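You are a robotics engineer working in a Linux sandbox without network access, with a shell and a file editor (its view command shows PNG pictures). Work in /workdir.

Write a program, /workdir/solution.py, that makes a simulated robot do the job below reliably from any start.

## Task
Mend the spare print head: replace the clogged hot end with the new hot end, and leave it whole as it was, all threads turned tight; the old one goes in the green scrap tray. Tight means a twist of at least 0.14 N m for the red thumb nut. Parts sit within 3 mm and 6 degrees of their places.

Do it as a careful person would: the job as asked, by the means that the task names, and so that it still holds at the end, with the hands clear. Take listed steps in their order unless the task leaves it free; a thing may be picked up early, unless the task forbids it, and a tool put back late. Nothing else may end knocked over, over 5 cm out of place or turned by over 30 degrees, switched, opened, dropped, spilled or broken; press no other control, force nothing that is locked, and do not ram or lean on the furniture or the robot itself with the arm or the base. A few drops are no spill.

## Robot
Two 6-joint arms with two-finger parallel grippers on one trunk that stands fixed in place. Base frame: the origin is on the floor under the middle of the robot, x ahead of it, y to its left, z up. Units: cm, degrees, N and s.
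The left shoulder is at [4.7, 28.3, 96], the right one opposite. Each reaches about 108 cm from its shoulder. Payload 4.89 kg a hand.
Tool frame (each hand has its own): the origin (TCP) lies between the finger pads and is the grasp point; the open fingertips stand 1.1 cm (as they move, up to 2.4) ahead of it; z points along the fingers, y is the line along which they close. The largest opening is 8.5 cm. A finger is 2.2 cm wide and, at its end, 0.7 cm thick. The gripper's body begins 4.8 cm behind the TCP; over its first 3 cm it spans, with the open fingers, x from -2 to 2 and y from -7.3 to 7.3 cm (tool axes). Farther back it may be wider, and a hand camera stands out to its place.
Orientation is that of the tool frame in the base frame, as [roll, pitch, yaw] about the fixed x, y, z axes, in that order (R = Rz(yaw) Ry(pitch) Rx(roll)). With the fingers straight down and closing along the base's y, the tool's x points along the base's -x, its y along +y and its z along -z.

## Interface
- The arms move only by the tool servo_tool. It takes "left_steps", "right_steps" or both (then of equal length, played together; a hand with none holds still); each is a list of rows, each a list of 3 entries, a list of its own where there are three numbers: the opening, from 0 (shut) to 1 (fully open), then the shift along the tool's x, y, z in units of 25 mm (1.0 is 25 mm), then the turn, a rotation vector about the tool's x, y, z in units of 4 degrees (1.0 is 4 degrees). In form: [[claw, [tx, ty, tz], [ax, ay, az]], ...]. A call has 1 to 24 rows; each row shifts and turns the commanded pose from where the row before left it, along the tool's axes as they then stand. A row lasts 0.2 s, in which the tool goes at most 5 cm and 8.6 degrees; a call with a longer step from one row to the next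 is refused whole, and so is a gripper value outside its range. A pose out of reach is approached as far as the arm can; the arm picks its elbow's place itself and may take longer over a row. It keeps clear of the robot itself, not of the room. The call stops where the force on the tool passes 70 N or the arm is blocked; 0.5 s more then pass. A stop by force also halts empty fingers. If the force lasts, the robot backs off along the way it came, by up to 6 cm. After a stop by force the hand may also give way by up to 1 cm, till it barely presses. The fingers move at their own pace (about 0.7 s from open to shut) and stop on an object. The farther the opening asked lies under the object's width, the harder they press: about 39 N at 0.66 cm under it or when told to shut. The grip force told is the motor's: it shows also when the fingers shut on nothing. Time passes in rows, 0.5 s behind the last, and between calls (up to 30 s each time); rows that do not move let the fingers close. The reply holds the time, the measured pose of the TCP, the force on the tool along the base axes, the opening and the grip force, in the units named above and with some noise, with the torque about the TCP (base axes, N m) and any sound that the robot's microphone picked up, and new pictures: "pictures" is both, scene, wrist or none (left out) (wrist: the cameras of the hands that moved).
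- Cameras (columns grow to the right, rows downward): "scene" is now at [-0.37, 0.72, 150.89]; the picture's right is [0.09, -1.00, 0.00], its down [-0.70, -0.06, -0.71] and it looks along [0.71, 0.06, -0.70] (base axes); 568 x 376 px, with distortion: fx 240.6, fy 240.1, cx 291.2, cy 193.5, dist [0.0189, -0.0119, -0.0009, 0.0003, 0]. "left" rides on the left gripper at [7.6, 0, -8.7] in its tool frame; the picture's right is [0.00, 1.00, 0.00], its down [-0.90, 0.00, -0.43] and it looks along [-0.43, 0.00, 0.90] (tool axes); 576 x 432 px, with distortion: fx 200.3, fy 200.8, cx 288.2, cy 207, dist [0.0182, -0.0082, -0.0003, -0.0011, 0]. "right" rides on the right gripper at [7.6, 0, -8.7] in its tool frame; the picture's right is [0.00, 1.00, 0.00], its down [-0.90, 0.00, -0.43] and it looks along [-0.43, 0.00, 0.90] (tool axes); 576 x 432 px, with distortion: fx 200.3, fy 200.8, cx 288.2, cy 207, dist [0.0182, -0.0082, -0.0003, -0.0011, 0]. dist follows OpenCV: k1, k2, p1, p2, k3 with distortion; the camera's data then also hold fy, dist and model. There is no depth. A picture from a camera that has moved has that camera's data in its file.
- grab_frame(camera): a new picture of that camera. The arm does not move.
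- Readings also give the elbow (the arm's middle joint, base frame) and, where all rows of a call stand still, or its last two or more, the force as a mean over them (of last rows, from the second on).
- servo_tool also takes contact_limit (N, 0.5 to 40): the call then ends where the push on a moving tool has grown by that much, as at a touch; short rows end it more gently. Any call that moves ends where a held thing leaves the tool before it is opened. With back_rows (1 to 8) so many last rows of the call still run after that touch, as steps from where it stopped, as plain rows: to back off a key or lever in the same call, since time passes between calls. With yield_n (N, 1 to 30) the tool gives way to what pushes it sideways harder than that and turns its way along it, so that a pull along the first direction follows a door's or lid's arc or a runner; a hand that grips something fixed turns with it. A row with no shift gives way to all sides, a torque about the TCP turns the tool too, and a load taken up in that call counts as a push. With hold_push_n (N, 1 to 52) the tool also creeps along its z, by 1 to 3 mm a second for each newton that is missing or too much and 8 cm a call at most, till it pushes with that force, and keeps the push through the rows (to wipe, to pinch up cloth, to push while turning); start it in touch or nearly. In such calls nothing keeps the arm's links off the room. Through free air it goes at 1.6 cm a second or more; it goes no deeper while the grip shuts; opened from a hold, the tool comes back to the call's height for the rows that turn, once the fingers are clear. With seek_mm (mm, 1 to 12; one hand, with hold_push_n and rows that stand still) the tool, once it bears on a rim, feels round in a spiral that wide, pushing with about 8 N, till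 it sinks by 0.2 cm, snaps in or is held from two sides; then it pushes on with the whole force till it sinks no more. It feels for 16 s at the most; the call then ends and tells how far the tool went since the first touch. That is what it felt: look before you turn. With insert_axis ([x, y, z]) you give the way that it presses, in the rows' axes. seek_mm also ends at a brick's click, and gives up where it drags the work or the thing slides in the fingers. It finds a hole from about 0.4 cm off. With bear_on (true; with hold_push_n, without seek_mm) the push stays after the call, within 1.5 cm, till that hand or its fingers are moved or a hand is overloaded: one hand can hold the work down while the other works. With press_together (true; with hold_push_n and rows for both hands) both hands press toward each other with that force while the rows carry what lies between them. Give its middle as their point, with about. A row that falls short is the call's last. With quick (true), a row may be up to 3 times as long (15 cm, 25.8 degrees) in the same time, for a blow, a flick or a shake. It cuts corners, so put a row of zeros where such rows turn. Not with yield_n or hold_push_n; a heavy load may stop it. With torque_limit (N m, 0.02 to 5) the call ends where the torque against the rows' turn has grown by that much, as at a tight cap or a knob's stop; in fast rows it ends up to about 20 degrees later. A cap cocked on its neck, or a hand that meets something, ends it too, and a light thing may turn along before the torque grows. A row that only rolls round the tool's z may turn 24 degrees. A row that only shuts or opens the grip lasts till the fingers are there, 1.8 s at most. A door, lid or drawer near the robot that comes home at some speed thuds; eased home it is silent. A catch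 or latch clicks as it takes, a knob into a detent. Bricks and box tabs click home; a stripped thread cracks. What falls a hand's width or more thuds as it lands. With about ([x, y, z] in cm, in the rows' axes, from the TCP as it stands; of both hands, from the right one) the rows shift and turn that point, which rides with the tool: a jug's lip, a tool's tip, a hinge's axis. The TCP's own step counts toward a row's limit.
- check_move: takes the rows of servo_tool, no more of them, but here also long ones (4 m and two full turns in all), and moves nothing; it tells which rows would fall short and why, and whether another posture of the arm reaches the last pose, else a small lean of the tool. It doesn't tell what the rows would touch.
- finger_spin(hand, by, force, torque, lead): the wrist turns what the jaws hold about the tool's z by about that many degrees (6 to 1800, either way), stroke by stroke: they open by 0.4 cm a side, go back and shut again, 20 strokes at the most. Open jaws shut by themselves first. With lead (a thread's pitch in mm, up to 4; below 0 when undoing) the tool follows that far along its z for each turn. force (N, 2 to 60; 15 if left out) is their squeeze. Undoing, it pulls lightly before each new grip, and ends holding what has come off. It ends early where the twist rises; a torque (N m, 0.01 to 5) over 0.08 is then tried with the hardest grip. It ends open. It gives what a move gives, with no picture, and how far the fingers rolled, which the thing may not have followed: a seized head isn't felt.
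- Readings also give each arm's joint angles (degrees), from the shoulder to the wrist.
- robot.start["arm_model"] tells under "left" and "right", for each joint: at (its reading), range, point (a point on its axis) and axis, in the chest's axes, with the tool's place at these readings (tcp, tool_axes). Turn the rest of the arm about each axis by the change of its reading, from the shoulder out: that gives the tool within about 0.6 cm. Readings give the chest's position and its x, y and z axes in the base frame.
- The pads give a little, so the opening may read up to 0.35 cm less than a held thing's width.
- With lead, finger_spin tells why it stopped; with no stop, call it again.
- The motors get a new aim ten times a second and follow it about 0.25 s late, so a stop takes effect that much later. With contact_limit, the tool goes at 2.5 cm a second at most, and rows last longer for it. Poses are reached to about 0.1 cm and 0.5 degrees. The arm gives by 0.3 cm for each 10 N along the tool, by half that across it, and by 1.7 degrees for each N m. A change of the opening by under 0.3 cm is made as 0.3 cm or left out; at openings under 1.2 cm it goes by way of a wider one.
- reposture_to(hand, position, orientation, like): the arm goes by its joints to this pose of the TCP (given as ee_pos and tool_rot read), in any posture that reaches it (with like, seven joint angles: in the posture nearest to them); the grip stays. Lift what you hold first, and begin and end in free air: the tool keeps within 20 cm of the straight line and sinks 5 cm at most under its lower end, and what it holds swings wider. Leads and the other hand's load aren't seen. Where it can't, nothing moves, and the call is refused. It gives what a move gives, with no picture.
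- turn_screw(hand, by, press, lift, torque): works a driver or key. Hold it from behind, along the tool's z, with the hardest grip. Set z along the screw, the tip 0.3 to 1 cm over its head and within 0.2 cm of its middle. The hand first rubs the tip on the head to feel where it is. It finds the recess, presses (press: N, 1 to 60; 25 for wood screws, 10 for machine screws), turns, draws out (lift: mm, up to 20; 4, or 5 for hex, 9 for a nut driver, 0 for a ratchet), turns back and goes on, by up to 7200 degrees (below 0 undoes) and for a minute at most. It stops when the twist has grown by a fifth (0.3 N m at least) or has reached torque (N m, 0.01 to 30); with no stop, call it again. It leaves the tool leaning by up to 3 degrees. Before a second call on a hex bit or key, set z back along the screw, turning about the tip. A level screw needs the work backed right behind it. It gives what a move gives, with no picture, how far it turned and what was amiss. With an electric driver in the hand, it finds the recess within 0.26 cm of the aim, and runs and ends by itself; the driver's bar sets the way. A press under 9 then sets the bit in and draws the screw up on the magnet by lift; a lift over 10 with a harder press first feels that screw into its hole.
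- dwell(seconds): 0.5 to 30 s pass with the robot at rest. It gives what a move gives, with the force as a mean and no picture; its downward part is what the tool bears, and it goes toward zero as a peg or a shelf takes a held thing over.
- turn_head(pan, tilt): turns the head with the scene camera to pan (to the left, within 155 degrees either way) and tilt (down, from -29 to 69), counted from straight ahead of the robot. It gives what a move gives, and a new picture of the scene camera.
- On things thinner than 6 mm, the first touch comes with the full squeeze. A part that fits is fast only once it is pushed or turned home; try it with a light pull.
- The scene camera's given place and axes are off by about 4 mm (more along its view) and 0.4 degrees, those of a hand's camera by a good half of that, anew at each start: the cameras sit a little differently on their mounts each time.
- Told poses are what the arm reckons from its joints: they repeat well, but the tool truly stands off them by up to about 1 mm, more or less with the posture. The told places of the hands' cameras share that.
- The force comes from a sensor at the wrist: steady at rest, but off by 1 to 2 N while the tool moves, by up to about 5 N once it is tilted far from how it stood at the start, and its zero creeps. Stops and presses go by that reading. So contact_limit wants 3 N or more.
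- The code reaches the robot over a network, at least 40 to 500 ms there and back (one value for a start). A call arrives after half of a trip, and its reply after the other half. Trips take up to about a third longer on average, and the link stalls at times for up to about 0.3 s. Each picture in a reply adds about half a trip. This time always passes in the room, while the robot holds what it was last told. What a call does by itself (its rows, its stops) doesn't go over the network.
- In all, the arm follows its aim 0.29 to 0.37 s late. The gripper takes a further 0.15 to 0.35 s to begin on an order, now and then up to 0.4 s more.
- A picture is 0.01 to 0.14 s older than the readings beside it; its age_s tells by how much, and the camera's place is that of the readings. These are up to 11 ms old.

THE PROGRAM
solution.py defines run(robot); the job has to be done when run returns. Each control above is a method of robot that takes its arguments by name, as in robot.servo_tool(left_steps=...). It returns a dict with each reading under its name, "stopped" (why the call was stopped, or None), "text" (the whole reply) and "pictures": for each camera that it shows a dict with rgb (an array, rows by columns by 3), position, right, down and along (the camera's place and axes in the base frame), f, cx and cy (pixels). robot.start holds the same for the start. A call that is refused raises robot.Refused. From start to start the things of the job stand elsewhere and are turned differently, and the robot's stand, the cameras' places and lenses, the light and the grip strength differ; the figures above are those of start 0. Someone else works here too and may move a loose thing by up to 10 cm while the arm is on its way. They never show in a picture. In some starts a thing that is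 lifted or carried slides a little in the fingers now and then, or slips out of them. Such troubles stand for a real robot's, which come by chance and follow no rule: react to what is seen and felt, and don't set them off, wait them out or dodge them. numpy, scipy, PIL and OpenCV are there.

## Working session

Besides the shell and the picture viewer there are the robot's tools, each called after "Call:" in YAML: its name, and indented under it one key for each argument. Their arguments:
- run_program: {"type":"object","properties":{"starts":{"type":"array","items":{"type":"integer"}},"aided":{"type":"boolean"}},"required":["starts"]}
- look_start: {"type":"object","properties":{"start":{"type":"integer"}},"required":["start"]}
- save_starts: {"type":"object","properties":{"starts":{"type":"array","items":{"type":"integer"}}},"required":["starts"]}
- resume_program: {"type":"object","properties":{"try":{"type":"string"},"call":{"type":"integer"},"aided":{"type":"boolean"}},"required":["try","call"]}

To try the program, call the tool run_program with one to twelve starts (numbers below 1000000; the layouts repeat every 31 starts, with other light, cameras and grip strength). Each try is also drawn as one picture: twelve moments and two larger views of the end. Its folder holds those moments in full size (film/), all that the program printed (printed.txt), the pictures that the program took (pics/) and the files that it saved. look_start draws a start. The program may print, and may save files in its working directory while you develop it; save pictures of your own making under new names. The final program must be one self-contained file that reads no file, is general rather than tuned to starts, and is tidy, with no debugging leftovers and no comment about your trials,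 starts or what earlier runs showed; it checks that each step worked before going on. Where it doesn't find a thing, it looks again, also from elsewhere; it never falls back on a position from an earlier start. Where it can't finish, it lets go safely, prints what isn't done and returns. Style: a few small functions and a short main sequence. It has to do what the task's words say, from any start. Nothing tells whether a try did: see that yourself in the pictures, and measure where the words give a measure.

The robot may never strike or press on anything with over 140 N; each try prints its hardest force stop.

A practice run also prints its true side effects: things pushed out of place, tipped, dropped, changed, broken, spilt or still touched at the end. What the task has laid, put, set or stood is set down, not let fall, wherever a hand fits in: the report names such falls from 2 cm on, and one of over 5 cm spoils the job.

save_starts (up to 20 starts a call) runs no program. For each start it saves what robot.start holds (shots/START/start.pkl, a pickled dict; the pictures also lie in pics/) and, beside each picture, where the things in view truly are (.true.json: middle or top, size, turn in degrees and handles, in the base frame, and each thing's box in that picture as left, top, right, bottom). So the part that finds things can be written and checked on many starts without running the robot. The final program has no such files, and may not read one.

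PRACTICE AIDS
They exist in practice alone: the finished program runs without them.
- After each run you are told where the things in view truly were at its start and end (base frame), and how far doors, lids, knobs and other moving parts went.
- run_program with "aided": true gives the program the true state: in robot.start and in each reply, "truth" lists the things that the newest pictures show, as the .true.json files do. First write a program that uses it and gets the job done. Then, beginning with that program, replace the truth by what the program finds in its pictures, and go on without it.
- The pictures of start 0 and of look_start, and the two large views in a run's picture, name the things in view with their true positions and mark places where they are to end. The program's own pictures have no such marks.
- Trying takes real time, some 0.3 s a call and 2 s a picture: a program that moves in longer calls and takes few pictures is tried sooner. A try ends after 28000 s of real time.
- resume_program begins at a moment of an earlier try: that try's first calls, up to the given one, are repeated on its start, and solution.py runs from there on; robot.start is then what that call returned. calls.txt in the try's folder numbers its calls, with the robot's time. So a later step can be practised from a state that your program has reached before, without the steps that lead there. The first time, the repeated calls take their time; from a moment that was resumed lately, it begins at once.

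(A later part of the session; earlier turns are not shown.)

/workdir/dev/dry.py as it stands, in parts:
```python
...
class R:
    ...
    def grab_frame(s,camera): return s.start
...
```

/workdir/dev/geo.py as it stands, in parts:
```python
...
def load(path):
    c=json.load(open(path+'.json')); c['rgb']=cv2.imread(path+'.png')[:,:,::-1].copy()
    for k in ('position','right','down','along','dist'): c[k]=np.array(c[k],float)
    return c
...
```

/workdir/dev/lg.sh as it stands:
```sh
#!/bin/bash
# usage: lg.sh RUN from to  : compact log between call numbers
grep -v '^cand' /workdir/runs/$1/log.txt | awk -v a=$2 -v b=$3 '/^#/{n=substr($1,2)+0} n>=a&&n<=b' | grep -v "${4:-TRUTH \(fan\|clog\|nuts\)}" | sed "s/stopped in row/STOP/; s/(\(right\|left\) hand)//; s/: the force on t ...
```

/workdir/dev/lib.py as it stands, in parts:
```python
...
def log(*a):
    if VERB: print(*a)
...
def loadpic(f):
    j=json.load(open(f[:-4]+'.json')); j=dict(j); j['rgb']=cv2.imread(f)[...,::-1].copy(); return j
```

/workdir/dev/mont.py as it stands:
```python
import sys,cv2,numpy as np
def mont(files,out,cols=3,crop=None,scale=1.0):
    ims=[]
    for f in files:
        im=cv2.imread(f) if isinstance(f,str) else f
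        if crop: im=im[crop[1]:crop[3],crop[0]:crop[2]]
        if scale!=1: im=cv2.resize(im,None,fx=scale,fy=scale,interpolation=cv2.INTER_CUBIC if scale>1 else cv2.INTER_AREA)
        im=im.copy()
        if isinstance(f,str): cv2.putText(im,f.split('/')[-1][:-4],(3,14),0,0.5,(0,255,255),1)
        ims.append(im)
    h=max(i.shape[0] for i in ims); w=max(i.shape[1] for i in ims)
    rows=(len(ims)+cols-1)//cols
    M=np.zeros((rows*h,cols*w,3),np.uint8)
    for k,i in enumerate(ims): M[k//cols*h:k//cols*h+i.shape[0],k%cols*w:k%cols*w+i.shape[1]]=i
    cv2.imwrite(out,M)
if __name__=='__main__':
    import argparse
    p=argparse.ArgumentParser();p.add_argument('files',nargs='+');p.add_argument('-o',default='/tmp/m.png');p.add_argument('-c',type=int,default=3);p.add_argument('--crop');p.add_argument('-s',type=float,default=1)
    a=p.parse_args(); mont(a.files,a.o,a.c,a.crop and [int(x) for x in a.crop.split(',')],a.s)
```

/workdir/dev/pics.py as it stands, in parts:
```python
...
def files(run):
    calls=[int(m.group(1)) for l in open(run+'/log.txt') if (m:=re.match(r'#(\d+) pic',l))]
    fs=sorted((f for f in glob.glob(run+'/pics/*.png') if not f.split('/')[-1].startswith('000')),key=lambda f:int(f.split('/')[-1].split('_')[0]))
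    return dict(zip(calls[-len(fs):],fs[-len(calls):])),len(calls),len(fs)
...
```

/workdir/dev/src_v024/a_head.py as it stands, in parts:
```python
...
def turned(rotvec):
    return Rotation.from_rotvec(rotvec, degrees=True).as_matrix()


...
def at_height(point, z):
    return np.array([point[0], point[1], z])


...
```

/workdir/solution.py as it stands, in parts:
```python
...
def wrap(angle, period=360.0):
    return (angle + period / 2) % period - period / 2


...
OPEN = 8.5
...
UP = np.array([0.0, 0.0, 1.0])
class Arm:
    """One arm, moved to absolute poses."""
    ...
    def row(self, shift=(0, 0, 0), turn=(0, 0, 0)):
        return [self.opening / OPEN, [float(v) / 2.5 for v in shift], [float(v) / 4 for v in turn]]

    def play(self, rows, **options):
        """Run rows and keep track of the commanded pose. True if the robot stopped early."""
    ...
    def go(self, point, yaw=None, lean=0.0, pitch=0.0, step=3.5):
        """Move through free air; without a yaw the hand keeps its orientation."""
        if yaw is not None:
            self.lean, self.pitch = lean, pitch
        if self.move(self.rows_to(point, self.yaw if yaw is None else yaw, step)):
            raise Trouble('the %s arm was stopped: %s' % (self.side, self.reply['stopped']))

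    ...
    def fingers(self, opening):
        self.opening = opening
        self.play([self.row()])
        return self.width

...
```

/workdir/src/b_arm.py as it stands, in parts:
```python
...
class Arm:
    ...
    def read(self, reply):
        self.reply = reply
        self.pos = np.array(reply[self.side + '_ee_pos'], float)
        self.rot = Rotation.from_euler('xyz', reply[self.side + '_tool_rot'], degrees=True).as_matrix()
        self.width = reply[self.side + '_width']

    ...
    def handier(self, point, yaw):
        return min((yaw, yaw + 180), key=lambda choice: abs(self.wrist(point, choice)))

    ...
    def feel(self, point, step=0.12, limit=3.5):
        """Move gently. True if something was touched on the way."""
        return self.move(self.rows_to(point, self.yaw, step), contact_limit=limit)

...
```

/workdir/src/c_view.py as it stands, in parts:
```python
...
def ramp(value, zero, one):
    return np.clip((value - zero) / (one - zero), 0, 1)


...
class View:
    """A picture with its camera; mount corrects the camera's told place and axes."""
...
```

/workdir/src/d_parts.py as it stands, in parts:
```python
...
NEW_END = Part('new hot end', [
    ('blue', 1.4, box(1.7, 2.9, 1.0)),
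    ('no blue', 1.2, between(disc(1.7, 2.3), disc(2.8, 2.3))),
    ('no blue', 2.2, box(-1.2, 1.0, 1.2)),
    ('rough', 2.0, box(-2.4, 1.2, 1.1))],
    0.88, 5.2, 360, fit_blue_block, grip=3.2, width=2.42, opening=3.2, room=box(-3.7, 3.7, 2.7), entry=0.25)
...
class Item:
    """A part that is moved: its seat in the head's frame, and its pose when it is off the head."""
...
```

```bash
cd /workdir && ls runs/027_start43 runs/027_start43/pics | head -20; sed -n 236,241p runs/027_start43/calls.txt | cut -c1-300; cat dev/pics.py; python dev/pics.py runs/027_start43 237 239 245 -c 3; cp /tmp/m.png /tmp/m1.png; python dev/pics.py runs/027_start23 250 252 -c 2; cp /tmp/m.png /tmp/m2.png
```

```text
runs/027_start43:
calls.txt
film
film.png
log.txt
pics
printed.txt
solution.py

runs/027_start43/pics:
000_left.json
000_left.png
000_right.json
000_right.png
000_scene.json
000_scene.png
005_right.json
005_right.png
008_right.json
008_right.png
236 551.2 s servo_tool
237 551.5 s grab_frame
238 555.6 s servo_tool
239 555.9 s grab_frame
240 560.0 s servo_tool
241 561.9 s servo_tool
"""usage: pics.py RUNDIR call# call# ... [mont options]  -> montage of the pictures taken at these log call numbers"""
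import sys,glob,re,subprocess
def files(run):
    calls=[int(m.group(1)) for l in open(run+'/log.txt') if (m:=re.match(r'#(\d+) pic',l))]
    fs=sorted((f for f in glob.glob(run+'/pics/*.png') if not f.split('/')[-1].startswith('000')),key=lambda f:int(f.split('/')[-1].split('_')[0]))
    return dict(zip(calls[-len(fs):],fs[-len(calls):])),len(calls),len(fs)
if __name__=='__main__':
    run=sys.argv[1]; m,a,b=files(run)
    if a!=b: print('mismatch',a,b)
    n=[x for x in sys.argv[2:]]; k=next((i for i,x in enumerate(n) if x.startswith('-')),len(n))
    subprocess.run(['python','dev/mont.py']+[m[int(x)] for x in n[:k]]+n[k:])
```

View /tmp/m1.png

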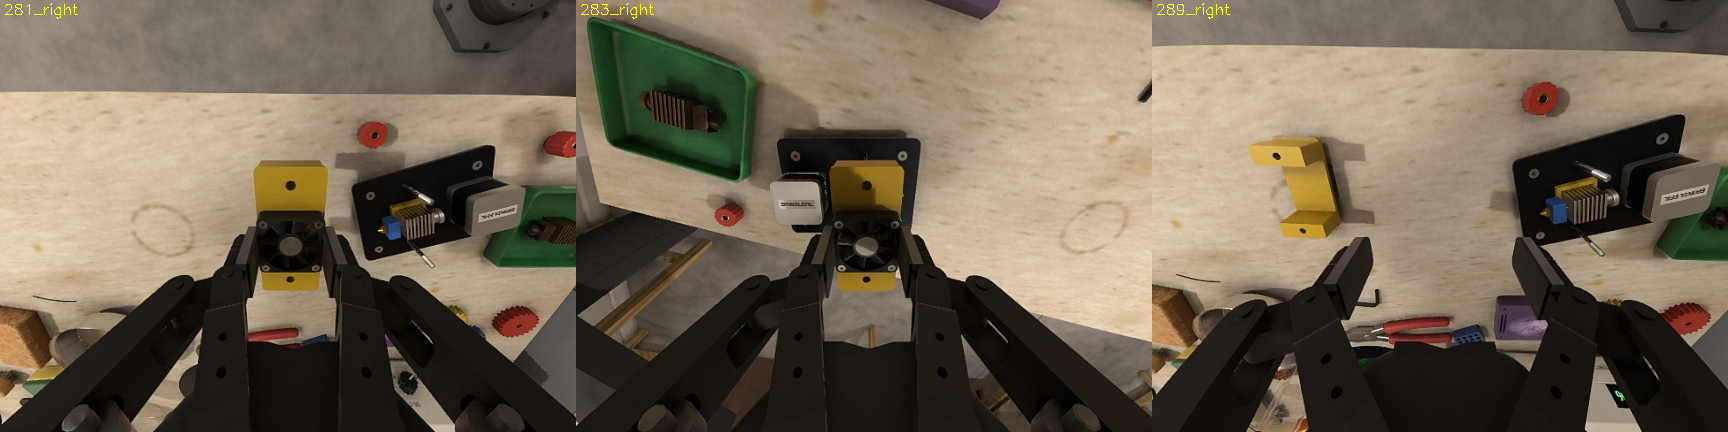

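View /tmp/m2.png

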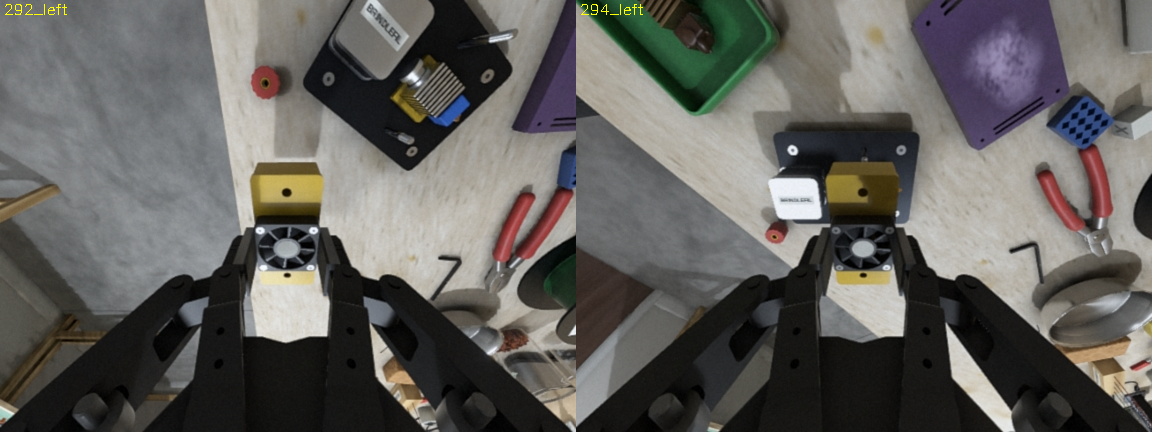

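```bash
cd /workdir && cp solution.py dev/solution_v027.py && mkdir -p dev/src_v027 && cp src/* dev/src_v027/ && cat > dev/exp_slip.py <<'EOF'

def run(robot):
    side = 'right'
    if 'pictures' not in robot.start or side not in robot.start['pictures']:
        robot.start['pictures'] = robot.grab_frame(camera=side)['pictures']
    arm = Arm(robot, side)
    arm.opening = min(arm.width, OPEN)
    name, width, goal, yaw, pitch = CASE
    def show(tag):
        t = [t for t in arm.reply.get('truth') or [] if t['name'] == name]
        print(tag, round(arm.reply['time'], 1), np.round(arm.pos, 2), arm.width, arm.reply[side + '_grasp_force'], t and (t[0]['centre'], t[0].get('yaw'), t[0].get('tilt')), arm.reply['stopped'] or '')
    show('start')
    arm.pitch = pitch
    arm.fingers(SQUEEZE and width - SQUEEZE); show('shut')
    home = arm.aim.copy(); y0 = arm.yaw
    try:
        arm.go(home + UP * 7.3, step=2.0); show('lift')
        for k in range(2):
            arm.go(np.r_[goal, home[2] + 7.3], yaw, 0, pitch, step=2.5); show('there')
            arm.go(home + UP * 7.3, y0, 0, pitch, step=2.5); show('back')
    except Trouble as t:
        show('TROUBLE')
    arm.play([arm.row()] * 5); show('end')
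EOF
cat > dev/mkexp.sh <<'EOF'
#!/bin/bash
# mkexp.sh EXPFILE 'python assignments'
cd /workdir; (cat src/[a-e]_*.py; echo "$2"; cat $1; cat dev/wrap.py) > solution.py; python -m py_compile solution.py
EOF
chmod +x dev/mkexp.sh; dev/mkexp.sh dev/exp_slip.py "CASE=('new hot end',2.42,[81.63,-3.93],-44.7,12); SQUEEZE=0.25"
```

```text
(no output)
```

Call:
resume_program:
  try: "runs/027_start41"
  call: 208
  aided: true

```text
start 41: the program ran to its end; ended at 446 s after 8 calls; force stops 0; side effects: ph new is still touched; picture: runs/028_start41/film.png
truly, at the start (base frame, cm): spare print head middle [81.9, -2.2, 83.0], turned -49.0 degrees; new hot end middle [93.8, -12.4, 81.1], turned -4.0 degrees; fan shroud middle [82.9, -3.5, 83.6], turned -49.0 degrees; red thumb nut middle [80.2, -5.8, 85.7], turned -49.0 degrees; red thumb nut middle [85.7, -1.1, 85.7], turned -49.0 degrees; clogged hot end middle [83.3, -3.9, 83.0], turned -49.0 degrees; green scrap tray top [68.6, 11.3, 80.4], turned -45.0 degrees; cross screwdriver middle [70.0, 46.0, 92.5], turned 39.0 degrees; green scrap tray middle [68.6, 11.3, 81.1], turned -45.0 degrees; red spare gear middle [77.8, 26.2, 80.7], turned -5.0 degrees; blue spare gear middle [84.1, 24.8, 80.7], turned -25.0 degrees; yellow spare gear middle [84.8, 18.4, 80.7], turned -45.0 degrees; yellow filament offcut middle [85.0, 29.9, 80.1], turned -37.0 degrees; wiping cloth middle [52.6, 62.3, 91.3], its own corners [[35.5, 62.5, 91.3], [51.6, 45.7, 91.4], [68.8, 61.9, 91.3], [52.6, 78.7, 91.3]], 100% lying open
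truly, at the end (base frame, cm): spare print head middle [80.8, -3.0, 83.0], turned -45.0 degrees; new hot end middle [93.7, -12.3, 87.8], turned -5.0 degrees; fan shroud middle [86.8, -16.8, 82.0], turned -143.0 degrees; red thumb nut middle [78.4, -12.6, 81.1], turned 7.0 degrees; red thumb nut middle [67.8, -0.8, 81.1], turned -22.0 degrees; clogged hot end middle [69.0, 11.0, 81.5], turned -45.0 degrees; green scrap tray top [68.6, 11.3, 80.4], turned -45.0 degrees; hex key middle [111.0, -9.1, 80.2], turned 130.0 degrees; pliers middle [111.0, 0.4, 80.8], turned -37.0 degrees; half printed block middle [103.6, 9.6, 80.6], turned -17.0 degrees; printed case lid middle [93.0, 12.4, 80.8], turned -41.0 degrees; white calibration cube middle [108.2, 10.6, 81.0], turned -37.0 degrees; dryer start button middle [101.0, 17.6, 84.5], slid to -0.0 (shut 0.0, open 0.2); steel parts dish middle [124.1, -14.4, 82.1], turned -45.0 degrees; yellow spare gear middle [84.8, 18.4, 80.7], turned -45.0 degrees; green calibration cube middle [111.6, 13.6, 81.0], turned -12.0 degrees
truly, parts that move: dryer start button slides from 0 (shut) to 2 (open) mm: -0 at the start, -0 to -0 on the way, -0 at the end; dryer heat dial turns from 0 (shut) to 240 (open) degrees: 0 at the start, 0 to 0 on the way, 0 at the end
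start 431.9 [ 92.78 -12.23  83.39] 3.84 0.0 ([93.8, -12.4, 81.1], -4.0, 0) 
shut 433.8 [ 92.78 -12.23  83.4 ] 2.39 17.8 ([93.8, -12.3, 81.1], -5.0, 0) 
lift 435.4 [ 92.81 -12.23  90.73] 2.39 18.0 ([93.8, -12.3, 88.4], -5.0, 0) 
there 437.7 [81.69 -3.95 90.73] 2.39 18.1 ([82.4, -4.7, 88.2], -45.0, 1) 
back 440.0 [ 92.78 -12.24  90.69] 2.39 17.6 ([93.8, -12.3, 87.9], -5.0, 3) 
there 442.4 [81.64 -3.95 90.68] 2.39 18.0 ([82.3, -4.7, 87.8], -45.0, 3) 
back 444.7 [ 92.71 -12.2   90.7 ] 2.39 18.3 ([93.7, -12.3, 87.9], -5.0, 3) 
end 446.4 [ 92.71 -12.22  90.64] 2.39 17.9 ([93.7, -12.3, 87.8], -5.0, 3) 
calls 8 time 446.4 cpu 0
```

```bash
cd /workdir && dev/mkexp.sh dev/exp_slip.py "CASE=('new hot end',2.42,[81.63,-3.93],-44.7,12); SQUEEZE=0"
```

```text
(no output)
```

Call:
resume_program:
  try: "runs/027_start41"
  call: 208
  aided: true

```text
start 41: the program ran to its end; ended at 446 s after 8 calls; force stops 0; side effects: ph new is still touched; picture: runs/029_start41/film.png
truly, at the start (base frame, cm): spare print head middle [81.9, -2.2, 83.0], turned -49.0 degrees; new hot end middle [93.8, -12.4, 81.1], turned -4.0 degrees; fan shroud middle [82.9, -3.5, 83.6], turned -49.0 degrees; red thumb nut middle [80.2, -5.8, 85.7], turned -49.0 degrees; red thumb nut middle [85.7, -1.1, 85.7], turned -49.0 degrees; clogged hot end middle [83.3, -3.9, 83.0], turned -49.0 degrees; green scrap tray top [68.6, 11.3, 80.4], turned -45.0 degrees; cross screwdriver middle [70.0, 46.0, 92.5], turned 39.0 degrees; green scrap tray middle [68.6, 11.3, 81.1], turned -45.0 degrees; red spare gear middle [77.8, 26.2, 80.7], turned -5.0 degrees; blue spare gear middle [84.1, 24.8, 80.7], turned -25.0 degrees; yellow spare gear middle [84.8, 18.4, 80.7],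 turned -45.0 degrees; yellow filament offcut middle [85.0, 29.9, 80.1], turned -37.0 degrees; wiping cloth middle [52.6, 62.3, 91.3], its own corners [[35.5, 62.5, 91.3], [51.6, 45.7, 91.4], [68.8, 61.9, 91.3], [52.6, 78.7, 91.3]], 100% lying open
truly, at the end (base frame, cm): spare print head middle [80.8, -3.0, 83.0], turned -45.0 degrees; new hot end middle [93.8, -12.3, 88.4], turned -5.0 degrees; fan shroud middle [86.8, -16.8, 82.0], turned -143.0 degrees; red thumb nut middle [78.4, -12.6, 81.1], turned 7.0 degrees; red thumb nut middle [67.8, -0.8, 81.1], turned -22.0 degrees; clogged hot end middle [69.0, 11.0, 81.5], turned -45.0 degrees; green scrap tray top [68.6, 11.3, 80.4], turned -45.0 degrees; hex key middle [111.0, -9.1, 80.2], turned 130.0 degrees; pliers middle [111.0, 0.4, 80.8], turned -37.0 degrees; half printed block middle [103.6, 9.6, 80.6], turned -17.0 degrees; printed case lid middle [93.0, 12.4, 80.8], turned -41.0 degrees; white calibration cube middle [108.2, 10.6, 81.0], turned -37.0 degrees; dryer start button middle [101.0, 17.6, 84.5], slid to -0.0 (shut 0.0, open 0.2); steel parts dish middle [124.1, -14.4, 82.1], turned -45.0 degrees; yellow spare gear middle [84.8, 18.4, 80.7], turned -45.0 degrees; green calibration cube middle [111.6, 13.6, 81.0], turned -12.0 degrees
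truly, parts that move: dryer start button slides from 0 (shut) to 2 (open) mm: -0 at the start, -0 to -0 on the way, -0 at the end; dryer heat dial turns from 0 (shut) to 240 (open) degrees: 0 at the start, 0 to 0 on the way, 0 at the end
start 431.9 [ 92.78 -12.23  83.39] 3.84 0.0 ([93.8, -12.4, 81.1], -4.0, 0) 
shut 433.6 [ 92.78 -12.23  83.4 ] 2.39 31.8 ([93.8, -12.3, 81.1], -5.0, 0) 
lift 435.2 [ 92.81 -12.23  90.69] 2.39 32.0 ([93.8, -12.3, 88.4], -5.0, 0) 
there 437.5 [81.67 -3.99 90.7 ] 2.39 32.1 ([82.4, -4.7, 88.4], -45.0, 0) 
back 439.8 [ 92.76 -12.23  90.74] 2.39 31.5 ([93.8, -12.3, 88.4], -5.0, 0) 
there 442.1 [81.62 -3.93 90.69] 2.39 31.9 ([82.3, -4.7, 88.4], -45.0, 0) 
back 444.5 [ 92.77 -12.21  90.7 ] 2.39 32.2 ([93.8, -12.3, 88.4], -5.0, 0) 
end 446.2 [ 92.79 -12.23  90.66] 2.39 31.8 ([93.8, -12.3, 88.4], -5.0, 0) 
calls 8 time 446.2 cpu 0
```

```bash
cd /workdir && cat > dev/exp_slip2.py <<'EOF'

def run(robot):
    side = 'right'
    if 'pictures' not in robot.start or side not in robot.start['pictures']:
        robot.start['pictures'] = robot.grab_frame(camera=side)['pictures']
    arm = Arm(robot, side)
    arm.opening = min(arm.width, OPEN)
    name, width, pitch, height = CASE
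    def truth():
        return [t for t in arm.reply.get('truth') or [] if t['name'] == name][0]
    def rel():
        t = truth(); return np.r_[(np.array(t['centre']) - arm.pos) @ turned([0, 0, arm.yaw]), t.get('tilt')]
    arm.pitch = pitch
    home = arm.aim.copy(); y0 = arm.yaw; c0 = np.array(truth()['centre']); yaw0 = truth()['yaw']
    for cycle in range(CYCLES):
        arm.fingers(SQUEEZE and width - SQUEEZE); r0 = rel(); t0 = arm.reply['time']
        moves = [home + UP * height] + [home + UP * height + [0, -6, 0], home + UP * height] * 3
        lost = False
        for k, p in enumerate(moves):
            try:
                arm.go(p, y0, 0, pitch, step=2.0)
            except Trouble:
                lost = True
            r = rel()
            if lost or np.abs(r - r0)[:3].max() > 0.14:
                print('cycle', cycle, 'move', k, 'dt', round(arm.reply['time'] - t0, 1), 'lost' if lost else 'slide', np.round(r - r0, 2), arm.width); r0 = r
            if lost: break
        if not lost:
            arm.go(home + UP * 1.8, step=2.0); arm.feel(home - UP * 0.3, step=0.3)
        arm.fingers(width + 1.6)
        arm.go(at_height(arm.aim, home[2] + 6)); arm.play([arm.row()] * 3); robot.grab_frame(camera=side); arm.play([arm.row()])
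        t = truth(); c = np.array(t['centre'])
        if lost: print('   landed', np.round(c - c0, 1), t['yaw'], t['tilt'])
        if t['tilt'] > 8: return
        y = y0 + wrap(t['yaw'] - yaw0, 180 if 'shroud' in name else 360)
        tcp = c + turned([0, 0, y - y0]) @ (home - c0)
        if np.linalg.norm(c - c0) > 0.3 or abs(y - y0) > 4:
            arm.go(tcp + UP * 6, y, 0, pitch); arm.go(tcp + UP * 1.5); arm.feel(tcp, step=0.4); arm.fingers(0)
            arm.go(tcp + UP * 0.5); arm.go(home + UP * 0.5, y0, 0, pitch); arm.feel(home - UP * 0.3, step=0.3); arm.fingers(width + 1.6); arm.go(home)
        else:
            arm.go(home, y0, 0, pitch)
EOF
dev/mkexp.sh dev/exp_slip2.py "CASE=('new hot end',2.42,12,7.3); SQUEEZE=0; CYCLES=12"
```

```text
(no output)
```

Call:
resume_program:
  try: "runs/027_start41"
  call: 208
  aided: true

```text
start 41: the program ran to its end; ended at 677 s after 184 calls; force stops 0; side effects: none; picture: runs/030_start41/film.png
truly, at the start (base frame, cm): spare print head middle [81.9, -2.2, 83.0], turned -49.0 degrees; new hot end middle [93.8, -12.4, 81.1], turned -4.0 degrees; fan shroud middle [82.9, -3.5, 83.6], turned -49.0 degrees; red thumb nut middle [80.2, -5.8, 85.7], turned -49.0 degrees; red thumb nut middle [85.7, -1.1, 85.7], turned -49.0 degrees; clogged hot end middle [83.3, -3.9, 83.0], turned -49.0 degrees; green scrap tray top [68.6, 11.3, 80.4], turned -45.0 degrees; cross screwdriver middle [70.0, 46.0, 92.5], turned 39.0 degrees; green scrap tray middle [68.6, 11.3, 81.1], turned -45.0 degrees; red spare gear middle [77.8, 26.2, 80.7], turned -5.0 degrees; blue spare gear middle [84.1, 24.8, 80.7], turned -25.0 degrees; yellow spare gear middle [84.8, 18.4, 80.7], turned -45.0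 degrees; yellow filament offcut middle [85.0, 29.9, 80.1], turned -37.0 degrees; wiping cloth middle [52.6, 62.3, 91.3], its own corners [[35.5, 62.5, 91.3], [51.6, 45.7, 91.4], [68.8, 61.9, 91.3], [52.6, 78.7, 91.3]], 100% lying open
truly, at the end (base frame, cm): spare print head middle [80.8, -3.0, 83.0], turned -45.0 degrees; new hot end middle [91.0, -15.2, 81.1], turned -159.0 degrees; fan shroud middle [86.8, -16.9, 82.0], turned -143.0 degrees; red thumb nut middle [78.4, -12.6, 81.1], turned 7.0 degrees; red thumb nut middle [67.8, -0.8, 81.1], turned -22.0 degrees; clogged hot end middle [69.0, 11.0, 81.5], turned -45.0 degrees; green scrap tray top [68.6, 11.3, 80.4], turned -45.0 degrees; hex key middle [111.0, -9.1, 80.2], turned 130.0 degrees; pliers middle [111.0, 0.4, 80.8], turned -37.0 degrees; half printed block middle [103.6, 9.6, 80.6], turned -17.0 degrees; printed case lid middle [93.0, 12.4, 80.8], turned -41.0 degrees; white calibration cube middle [108.2, 10.6, 81.0], turned -37.0 degrees; dryer start button middle [101.0, 17.6, 84.5], slid to -0.0 (shut 0.0, open 0.2); steel parts dish middle [124.1, -14.4, 82.1], turned -45.0 degrees; yellow spare gear middle [84.8, 18.4, 80.7], turned -45.0 degrees; green calibration cube middle [111.6, 13.6, 81.0], turned -12.0 degrees
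truly, parts that move: dryer start button slides from 0 (shut) to 2 (open) mm: -0 at the start, -0 to -0 on the way, -0 at the end
cycle 5 move 6 dt 10.1 slide [-0.    0.04 -0.2   1.  ] 2.39
cycle 11 move 0 dt 1.6 lost [ -3.34  -2.61  -7.01 169.  ] 0.0
   landed [-2.8 -2.8  0. ] -159.0 180
calls 184 time 676.9 cpu 1
```

```bash
cd /workdir && sed -i "s/        if t\['tilt'\] > 8: return/        if abs(wrap(t['tilt'], 90)) > 8 or np.linalg.norm(c - c0) > 7.5: return/; s/\[home + UP \* height + \[0, -6, 0\], home + UP \* height\] \* 3/[home + UP * height + [0, -5, 0], home + UP * height] * 2/; s/y = y0 + wrap(t\['yaw'\] - yaw0, 180 if 'shroud' in name else 360)/y = y0 + wrap(t['yaw'] - yaw0, 180)/" dev/exp_slip2.py && python - <<'EOF'
import re
s=open('/workdir/dev/exp_slip2.py').read()
s=s.replace("tcp = c + turned([0, 0, y - y0]) @ (home - c0)","y = arm.handier(c, y); tcp = c + turned([0, 0, y - y0]) @ (home - c0)")
s=s.replace("arm.go(tcp + UP * 6, y, 0, pitch)","arm.go(tcp + UP * 6, y, 0, pitch * np.sign(np.cos(np.radians(y))))")
s=s.replace("arm.go(home + UP * 0.5, y0, 0, pitch); arm.feel(home - UP * 0.3, step=0.3); arm.fingers(width + 1.6); arm.go(home)","arm.go(home + UP * 0.5, y0 + 180 * (np.cos(np.radians(y)) < 0), 0, arm.pitch); arm.feel(home - UP * 0.3, step=0.3); arm.fingers(width + 1.6); arm.go(home + UP * 5); arm.go(home + UP * 5, y0, 0, pitch); arm.go(home)")
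s=s.replace("arm.fingers(SQUEEZE and width - SQUEEZE); r0 = rel()","width = width if abs(wrap(truth()['tilt'], 180)) < 45 else 2.2; arm.fingers(SQUEEZE and width - SQUEEZE); arm.load = Item(replace(NEW_END, width=width), 0, offset=np.zeros(3)); r0 = rel()")
s=s.replace("        arm.fingers(width + 1.6)\n        arm.go(at_height","        arm.load = None; arm.fingers(width + 1.6)\n        arm.go(at_height")
open('/workdir/dev/exp_slip2.py','w').write(s)
EOF
dev/mkexp.sh dev/exp_slip2.py "CASE=('new hot end',2.42,12,7.3); SQUEEZE=0.25; CYCLES=60"
```

```text
(no output)
```

Call:
resume_program:
  try: "runs/027_start41"
  call: 208
  aided: true

```text
start 41: the program ran to its end; ended at 1616 s after 854 calls; force stops 0; side effects: none; picture: runs/031_start41/film.png
truly, at the start (base frame, cm): spare print head middle [81.9, -2.2, 83.0], turned -49.0 degrees; new hot end middle [93.8, -12.4, 81.1], turned -4.0 degrees; fan shroud middle [82.9, -3.5, 83.6], turned -49.0 degrees; red thumb nut middle [80.2, -5.8, 85.7], turned -49.0 degrees; red thumb nut middle [85.7, -1.1, 85.7], turned -49.0 degrees; clogged hot end middle [83.3, -3.9, 83.0], turned -49.0 degrees; green scrap tray top [68.6, 11.3, 80.4], turned -45.0 degrees; cross screwdriver middle [70.0, 46.0, 92.5], turned 39.0 degrees; green scrap tray middle [68.6, 11.3, 81.1], turned -45.0 degrees; red spare gear middle [77.8, 26.2, 80.7], turned -5.0 degrees; blue spare gear middle [84.1, 24.8, 80.7], turned -25.0 degrees; yellow spare gear middle [84.8, 18.4, 80.7], turned -45.0 degrees; yellow filament offcut middle [85.0, 29.9, 80.1], turned -37.0 degrees; wiping cloth middle [52.6, 62.3, 91.3], its own corners [[35.5, 62.5, 91.3], [51.6, 45.7, 91.4], [68.8, 61.9, 91.3], [52.6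, 78.7, 91.3]], 100% lying open
truly, at the end (base frame, cm): spare print head middle [80.8, -3.0, 83.0], turned -45.0 degrees; new hot end middle [107.5, -19.7, 81.1], turned 63.0 degrees; fan shroud middle [86.8, -16.8, 82.0], turned -143.0 degrees; red thumb nut middle [78.4, -12.6, 81.1], turned 7.0 degrees; red thumb nut middle [67.8, -0.8, 81.1], turned -22.0 degrees; clogged hot end middle [69.0, 11.0, 81.5], turned -45.0 degrees; green scrap tray top [68.6, 11.3, 80.4], turned -45.0 degrees; hex key middle [111.0, -9.1, 80.2], turned 130.0 degrees; pliers middle [111.0, 0.4, 80.8], turned -37.0 degrees; half printed block middle [103.6, 9.6, 80.6], turned -17.0 degrees; printed case lid middle [93.0, 12.4, 80.8], turned -41.0 degrees; white calibration cube middle [108.2, 10.6, 81.0], turned -37.0 degrees; dryer start button middle [101.0, 17.6, 84.5], slid to -0.0 (shut 0.0, open 0.2); steel parts dish middle [124.1, -14.4, 82.1], turned -45.0 degrees; yellow spare gear middle [84.8, 18.4, 80.7], turned -45.0 degrees; green calibration cube middle [111.6, 13.6, 81.0], turned -12.0 degrees
truly, parts that move: dryer start button slides from 0 (shut) to 2 (open) mm: -0 at the start, -0 to -0 on the way, -0 at the end; dryer heat dial turns from 0 (shut) to 240 (open) degrees: 0 at the start, 0 to 0 on the way, 0 at the end
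cycle 0 move 0 dt 1.4 lost [-0.13 -0.02 -7.3   0.  ] 2.11
   landed [-0.1  0.1  0. ] -5.0 0
cycle 34 move 0 dt 1.4 lost [ 1.37  1.24 -7.09 90.  ] 2.17
   landed [-0.6  1.5  0.1] 59.0 90
cycle 35 move 0 dt 1.6 lost [  1.8    2.83  -7.01 -78.  ] 1.95
   landed [-0.1  3.6  0. ] 39.0 0
cycle 36 move 0 dt 1.8 lost [ 12.75  -5.48  -6.25 117.  ] 1.92
   landed [13.7 -7.3  0. ] 63.0 180
calls 854 time 1616.2 cpu 3
```

```bash
cd /workdir && cat dev/mont.py; cat dev/lib.py; grep -n 'pic' runs/027_start41/log.txt | awk -F'[#: ]' '$3>212{printf "%s ",$3}' | cut -c1-120; echo; grep -n 'pic' runs/027_start37/log.txt | awk -F'[#: ]' '$3>225{printf "%s ",$3}' | cut -c1-120; python dev/pics.py runs/027_start41 214 216 -c 2; cp /tmp/m.png /tmp/m1.png; python dev/pics.py runs/027_start37 227 229 -c 2; cp /tmp/m.png /tmp/m2.png; python - <<'EOF'
import cv2,numpy as np
a=cv2.imread('/tmp/m1.png');b=cv2.imread('/tmp/m2.png')
c=np.hstack([a[20:260,170:410],b[20:260,170:410]])
cv2.imwrite('/tmp/m.png',cv2.resize(c,None,fx=3,fy=3,interpolation=cv2.INTER_CUBIC))
EOF
```

```text
import sys,cv2,numpy as np
def mont(files,out,cols=3,crop=None,scale=1.0):
    ims=[]
    for f in files:
        im=cv2.imread(f) if isinstance(f,str) else f
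        if crop: im=im[crop[1]:crop[3],crop[0]:crop[2]]
        if scale!=1: im=cv2.resize(im,None,fx=scale,fy=scale,interpolation=cv2.INTER_CUBIC if scale>1 else cv2.INTER_AREA)
        im=im.copy()
        if isinstance(f,str): cv2.putText(im,f.split('/')[-1][:-4],(3,14),0,0.5,(0,255,255),1)
        ims.append(im)
    h=max(i.shape[0] for i in ims); w=max(i.shape[1] for i in ims)
    rows=(len(ims)+cols-1)//cols
    M=np.zeros((rows*h,cols*w,3),np.uint8)
    for k,i in enumerate(ims): M[k//cols*h:k//cols*h+i.shape[0],k%cols*w:k%cols*w+i.shape[1]]=i
    cv2.imwrite(out,M)
if __name__=='__main__':
    import argparse
    p=argparse.ArgumentParser();p.add_argument('files',nargs='+');p.add_argument('-o',default='/tmp/m.png');p.add_argument('-c',type=int,default=3);p.add_argument('--crop');p.add_argument('-s',type=float,default=1)
    a=p.parse_args(); mont(a.files,a.o,a.c,a.crop and [int(x) for x in a.crop.split(',')],a.s)
import glob,pickle,json,sys
exec(''.join(open(f).read() for f in sorted(glob.glob('/workdir/src/[a-f]_*.py'))))
np.set_printoptions(precision=2,suppress=True,linewidth=200)
VERB=False
def log(*a):
    if VERB: print(*a)
def tpose(t,d): return np.r_[(np.array(t['centre'])+d*unit(t['yaw']))[:2],80,t['yaw']]
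def loadpic(f):
    j=json.load(open(f[:-4]+'.json')); j=dict(j); j['rgb']=cv2.imread(f)[...,::-1].copy(); return j
214 216 218 220 222 224 226 228 230 232 234 236 238 240 242 244 246 248 250 252 254 256 258 260 262 264 266 268 270 272 

227 229 231 233 235 237 239 241 243 245 247 249 251 253 255 257 259 261 263 265 267 269 271 273 275 277 279 281 283 285 
```

View /tmp/m.png

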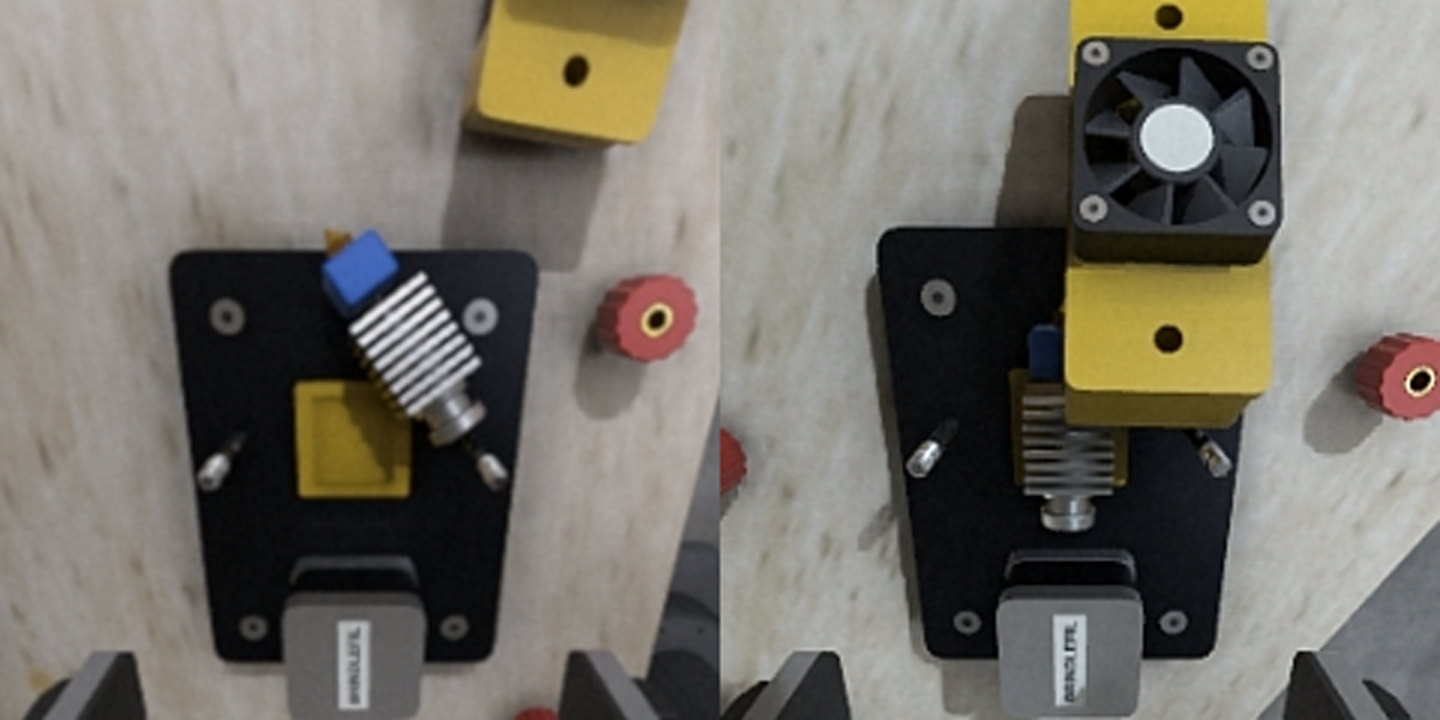

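```bash
cd /workdir && python - <<'EOF'
import json,glob
f=sorted(glob.glob('shots/0/*.true.json')+glob.glob('shots/0/pics/*.true.json'))
seen=set()
for x in f:
    j=json.load(open(x))
    for t in (j if isinstance(j,list) else j.get('things',j)):
        if isinstance(t,dict) and t['name'] not in seen and any(k in t['name'] for k in('hot','shroud','nut','head','tray','gear','block','offcut')):
            seen.add(t['name']); print({k:v for k,v in t.items() if k not in('box',)})
EOF
grep -n 'STEP\|^place\|^grip ' runs/027_start0/log.txt | cut -c1-100; dev/lg.sh 027_start0 196 204; cat runs/027_start0/pics/000_right.json
```

```text
{'name': 'spare print head', 'centre': [74.9, -3.9, 83.0], 'size': [13.7, 10.4, 6.0], 'yaw': -62.0, 'tilt': 0, 'foot_top_z': [80.0, 86.0]}
{'name': 'new hot end', 'centre': [87.7, -9.8, 81.1], 'size': [6.2, 2.4, 2.2], 'yaw': 175.0, 'tilt': 0, 'foot_top_z': [80.0, 82.2]}
{'name': 'fan shroud', 'centre': [75.7, -5.4, 83.6], 'size': [4.2, 9.4, 4.0], 'yaw': -62.0, 'tilt': 0, 'foot_top_z': [81.6, 85.6]}
{'name': 'red thumb nut', 'centre': [72.5, -7.1, 85.7], 'size': [2.2, 2.1, 2.2], 'yaw': -62.0, 'tilt': 0, 'foot_top_z': [84.6, 86.8]}
{'name': 'clogged hot end', 'centre': [75.9, -5.9, 83.0], 'size': [6.2, 2.4, 2.2], 'yaw': -62.0, 'tilt': 0, 'foot_top_z': [81.9, 84.1]}
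{'name': 'green scrap tray', 'top': [61.5, 11.3, 80.4], 'size': [11.0, 9.0], 'yaw': -45.0}
{'name': 'red spare gear', 'centre': [70.7, 26.2, 80.7], 'size': [5.6, 5.6, 1.4], 'yaw': -5.0, 'tilt': 0, 'foot_top_z': [80.0, 81.4]}
{'name': 'blue spare gear', 'centre': [77.1, 24.7, 80.7], 'size': [3.6, 3.6, 1.4], 'yaw': -25.0, 'tilt': 0, 'foot_top_z': [80.0, 81.4]}
{'name': 'yellow spare gear', 'centre': [77.8, 18.4, 80.7], 'size': [4.8, 4.8, 1.4], 'yaw': -45.0, 'tilt': 0, 'foot_top_z': [80.0, 81.4]}
{'name': 'yellow filament offcut', 'centre': [77.9, 29.9, 80.1], 'size': [6.2, 0.6, 0.2], 'yaw': -37.0, 'tilt': 0, 'foot_top_z': [80.0, 80.2]}
5:STEP set_up ()
47:STEP fetch new hot end
57:grip new hot end (0.0, 0)
58:STEP take_off thumb nut
76:place fan shroud 41.596 [ 82.26 -17.71  79.98 217.9 ] (270, 0) 2.577
77:place thumb nut 41.033 [62.76 -1.21 79.98 97.9 ] (270, 0) 2.1
201:STEP take_off thumb nut
219:place fan shroud 41.481 [ 82.4  -17.91  79.98 217.73] (90, 0) 2.52
220:place thumb nut 43.316 [ 82.4    3.09  79.98 117.73] (90, 0) 1.918
313:STEP take_off fan shroud
331:place fan shroud 41.62 [ 82.04 -17.96  79.98 217.71] (90, 0) 2.52
354:STEP scrap clogged hot end
397:STEP put_on new hot end
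408:grip new hot end (0.0, 0)
438:STEP put_on fan shroud
449:grip fan shroud (90, 0)
474:STEP put_on thumb nut
485:grip thumb nut (90, 0)
509:STEP tighten thumb nut
586:STEP put_on thumb nut
597:grip thumb nut (90, 0)
621:STEP tighten thumb nut
712:STEP withdraw ()
#196 pic right
drift [ 0.04 -0.06  0.03] aim [0.   0.03 0.01]
inspect print head [ 75.74  -5.63  79.98 300.98] [0.99, 0.98, 0.99, 0.99]
#197 t411.2 r n11  [90.45, -9.93, 91.5] [179.1, 3.8, -179.7] j6 11.9 w 8.5 F [0.4, -0.2, 0.0] Mz 0.0  aim [ 0.03  0.08 -0.02]
#198 pic right
drift [-0.01 -0.01 -0.07] aim [ 0.02  0.04 -0.01]
inspect new hot end [ 88.26  -9.87  79.98 175.  ] [0.98, 0.99, 0.99, 0.75]
grip new hot end (0.0, 0)
#199 t413.9 r n1  [88.27, -9.88, 90.49] [-180.0, 0.0, 175.0] j6 17.6 w 3.74 F [0.6, -0.4, -0.5] Mz 0.0  aim [-0.01  0.01 -0.01]
#200 t418.9 r n21 cl3.5} [88.27, -9.88, 83.11] [-180.0, 0.0, 175.0] j6 17.6 w 3.74 F [0.4, -0.6, -0.3] Mz 0.0  aim [-0.01  0.01  0.07]
#201 t420.5 r n1  [88.26, -9.88, 83.12] [-180.0, 0.0, 175.0] j6 17.6 w 2.42 F [0.3, -0.6, -0.1] Mz 0.0  aim [0.01 0.01 0.03]
#202 t422.0 r n4  [88.25, -9.86, 90.38] [-180.0, 0.0, 175.0] j6 17.6 w 2.42 F [0.5, -0.5, -0.6] Mz -0.01  aim [ 0.02 -0.01  0.07]
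   TRUTH new hot end ((87.7, -9.8, 81.1), 175.0, 0) -> ((87.6, -9.8, 88.4), 175.0, 0)
#203 pic right
drift [-0.01  0.    0.08] aim [ 0.01 -0.01  0.03]
grip_error new hot end [0.04 0.02 0.  ] [0.99, 0.99, 0.75, 0.67]
#204 t425.4 r n12  [75.75, -5.61, 90.49] [-179.9, 0.1, -59.2] j6 -103.1 w 2.42 F [0.7, -0.3, -0.8] Mz 0.0  aim [-0.01 -0.02 -0.01]
   TRUTH new hot end ((87.6, -9.8, 88.4), 175.0, 0) -> ((76.1, -6.1, 88.5), -59.0, 0)
{"position": [55.92, -32.99, 120.13], "right": [0.0008, 1.0, 0.0012], "down": [0.9034, -0.0011, 0.4287], "along": [0.4287, 0.0006, -0.9034], "f": 200.3, "cx": 288.2, "cy": 207.0, "fy": 200.8, "dist": [0.0182, -0.0082, -0.0003, -0.0011, 0], "model": "radial", "age_s": 0.034}
```

```bash
cd /workdir && python - <<'EOF'
exec(open('dev/lib.py').read())
sys.path.insert(0,'dev'); from pics import files; from mont import mont
ims=[]
m41=files('runs/027_start41')[0]; m37=files('runs/027_start37')[0]; m43=files('runs/027_start43')[0]
import re
def head_pic(run):
    L=open(run+'/log.txt').read(); i=L.index('STEP scrap'); s=L[i:]
    j=s.index('inspect print head'); n=int(re.findall(r'#(\d+) pic',s[:j])[-1]); return files(run)[0][n]
fs=[m41[214],m37[227],head_pic('runs/027_start43'),head_pic('runs/027_start23'),head_pic('runs/027_start38')]
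for f in fs:
    v=View(loadpic(f),finger_gap=8.5); M=v.maps
    c=lambda a:a[20:260,170:410]
    ims.append(c(v.rgb[...,::-1]))
    ims.append(c(np.uint8(255*np.dstack([M['blue'],M['yellow'],M['red']]))))
    ims.append(c(np.uint8(255*np.dstack([M['rough'],M['rough']*0,M['brown']]))))
mont([ims[3*j+i] for i in range(3) for j in range(5)],'/tmp/m.png',5,scale=1.3)
EOF
```

```text
(no output)
```

View /tmp/m.png

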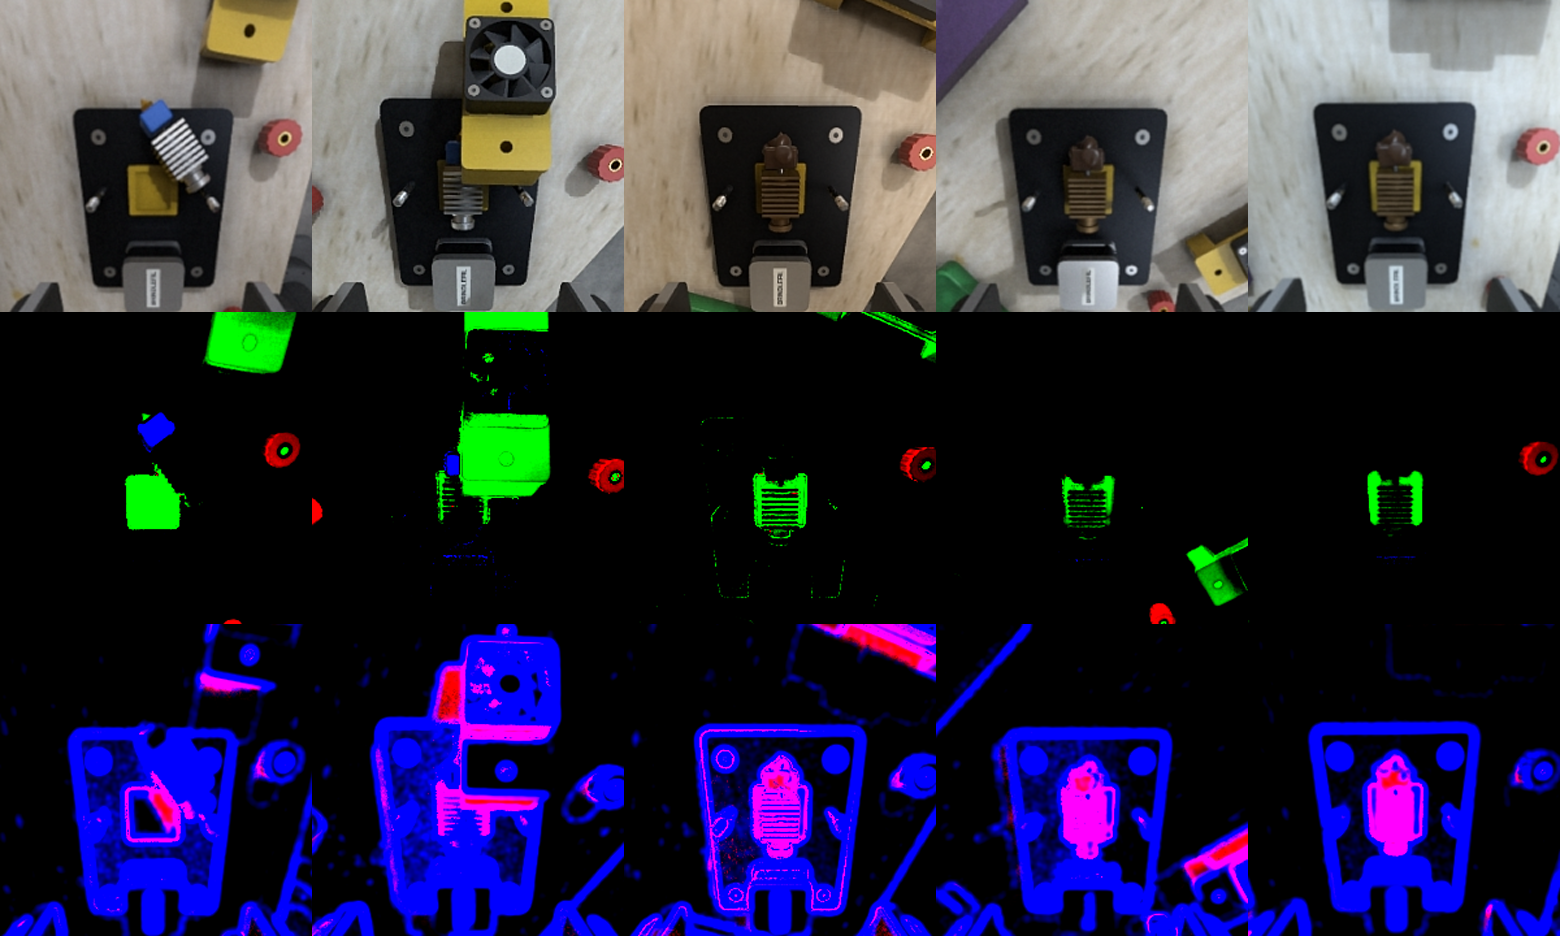

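```bash
cd /workdir && cat > dev/vrib.py <<'EOF'
exec(open('dev/lib.py').read())
sys.path.insert(0,'dev'); from pics import files; from mont import mont
import re
def pic_before(run,step,what,k=-1):
    L=open(run+'/log.txt').read(); s=L[L.index(step):]
    j=s.index(what); n=int(re.findall(r'#(\d+) pic',s[:j])[k]); return files(run)[0][n]
m41=files('runs/027_start41')[0]
fs=[m41[214]]+[pic_before('runs/027_start%d'%s,'STEP scrap','inspect print head') for s in (43,23,38)]+[pic_before('runs/027_start%d'%s,'STEP fetch','inspect new hot') for s in (43,23,38,5)]
fs+=[pic_before('runs/027_start%d'%s,'STEP scrap','inspect clogged') for s in (43,23,38,5,37,9)]+[pic_before('runs/027_start%d'%s,'STEP fetch','inspect new hot') for s in (34,9)]
A=[];B=[]
def ribs(grey):
    k=np.ones((4,4),np.uint8); k=cv2.getStructuringElement(cv2.MORPH_ELLIPSE,(5,5))
    hi,lo=cv2.morphologyEx(grey,cv2.MORPH_CLOSE,k),cv2.morphologyEx(grey,cv2.MORPH_OPEN,k)
    return ramp(cv2.morphologyEx((hi-lo)/(hi+25),cv2.MORPH_OPEN,k),0.05,0.18)
for f in fs:
    v=View(loadpic(f),finger_gap=8.5); M=v.maps
    c=lambda a:a[60:220,210:370]
    A.append(c(v.rgb[...,::-1]))
    B.append(c(np.uint8(255*np.dstack([ribs(M['grey']),M['blue'],M['brown']]))))
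mont(A[:8]+B[:8]+A[8:]+B[8:],'/tmp/m.png',8,scale=1.3)
EOF
python dev/vrib.py
```

```text
(no output)
```

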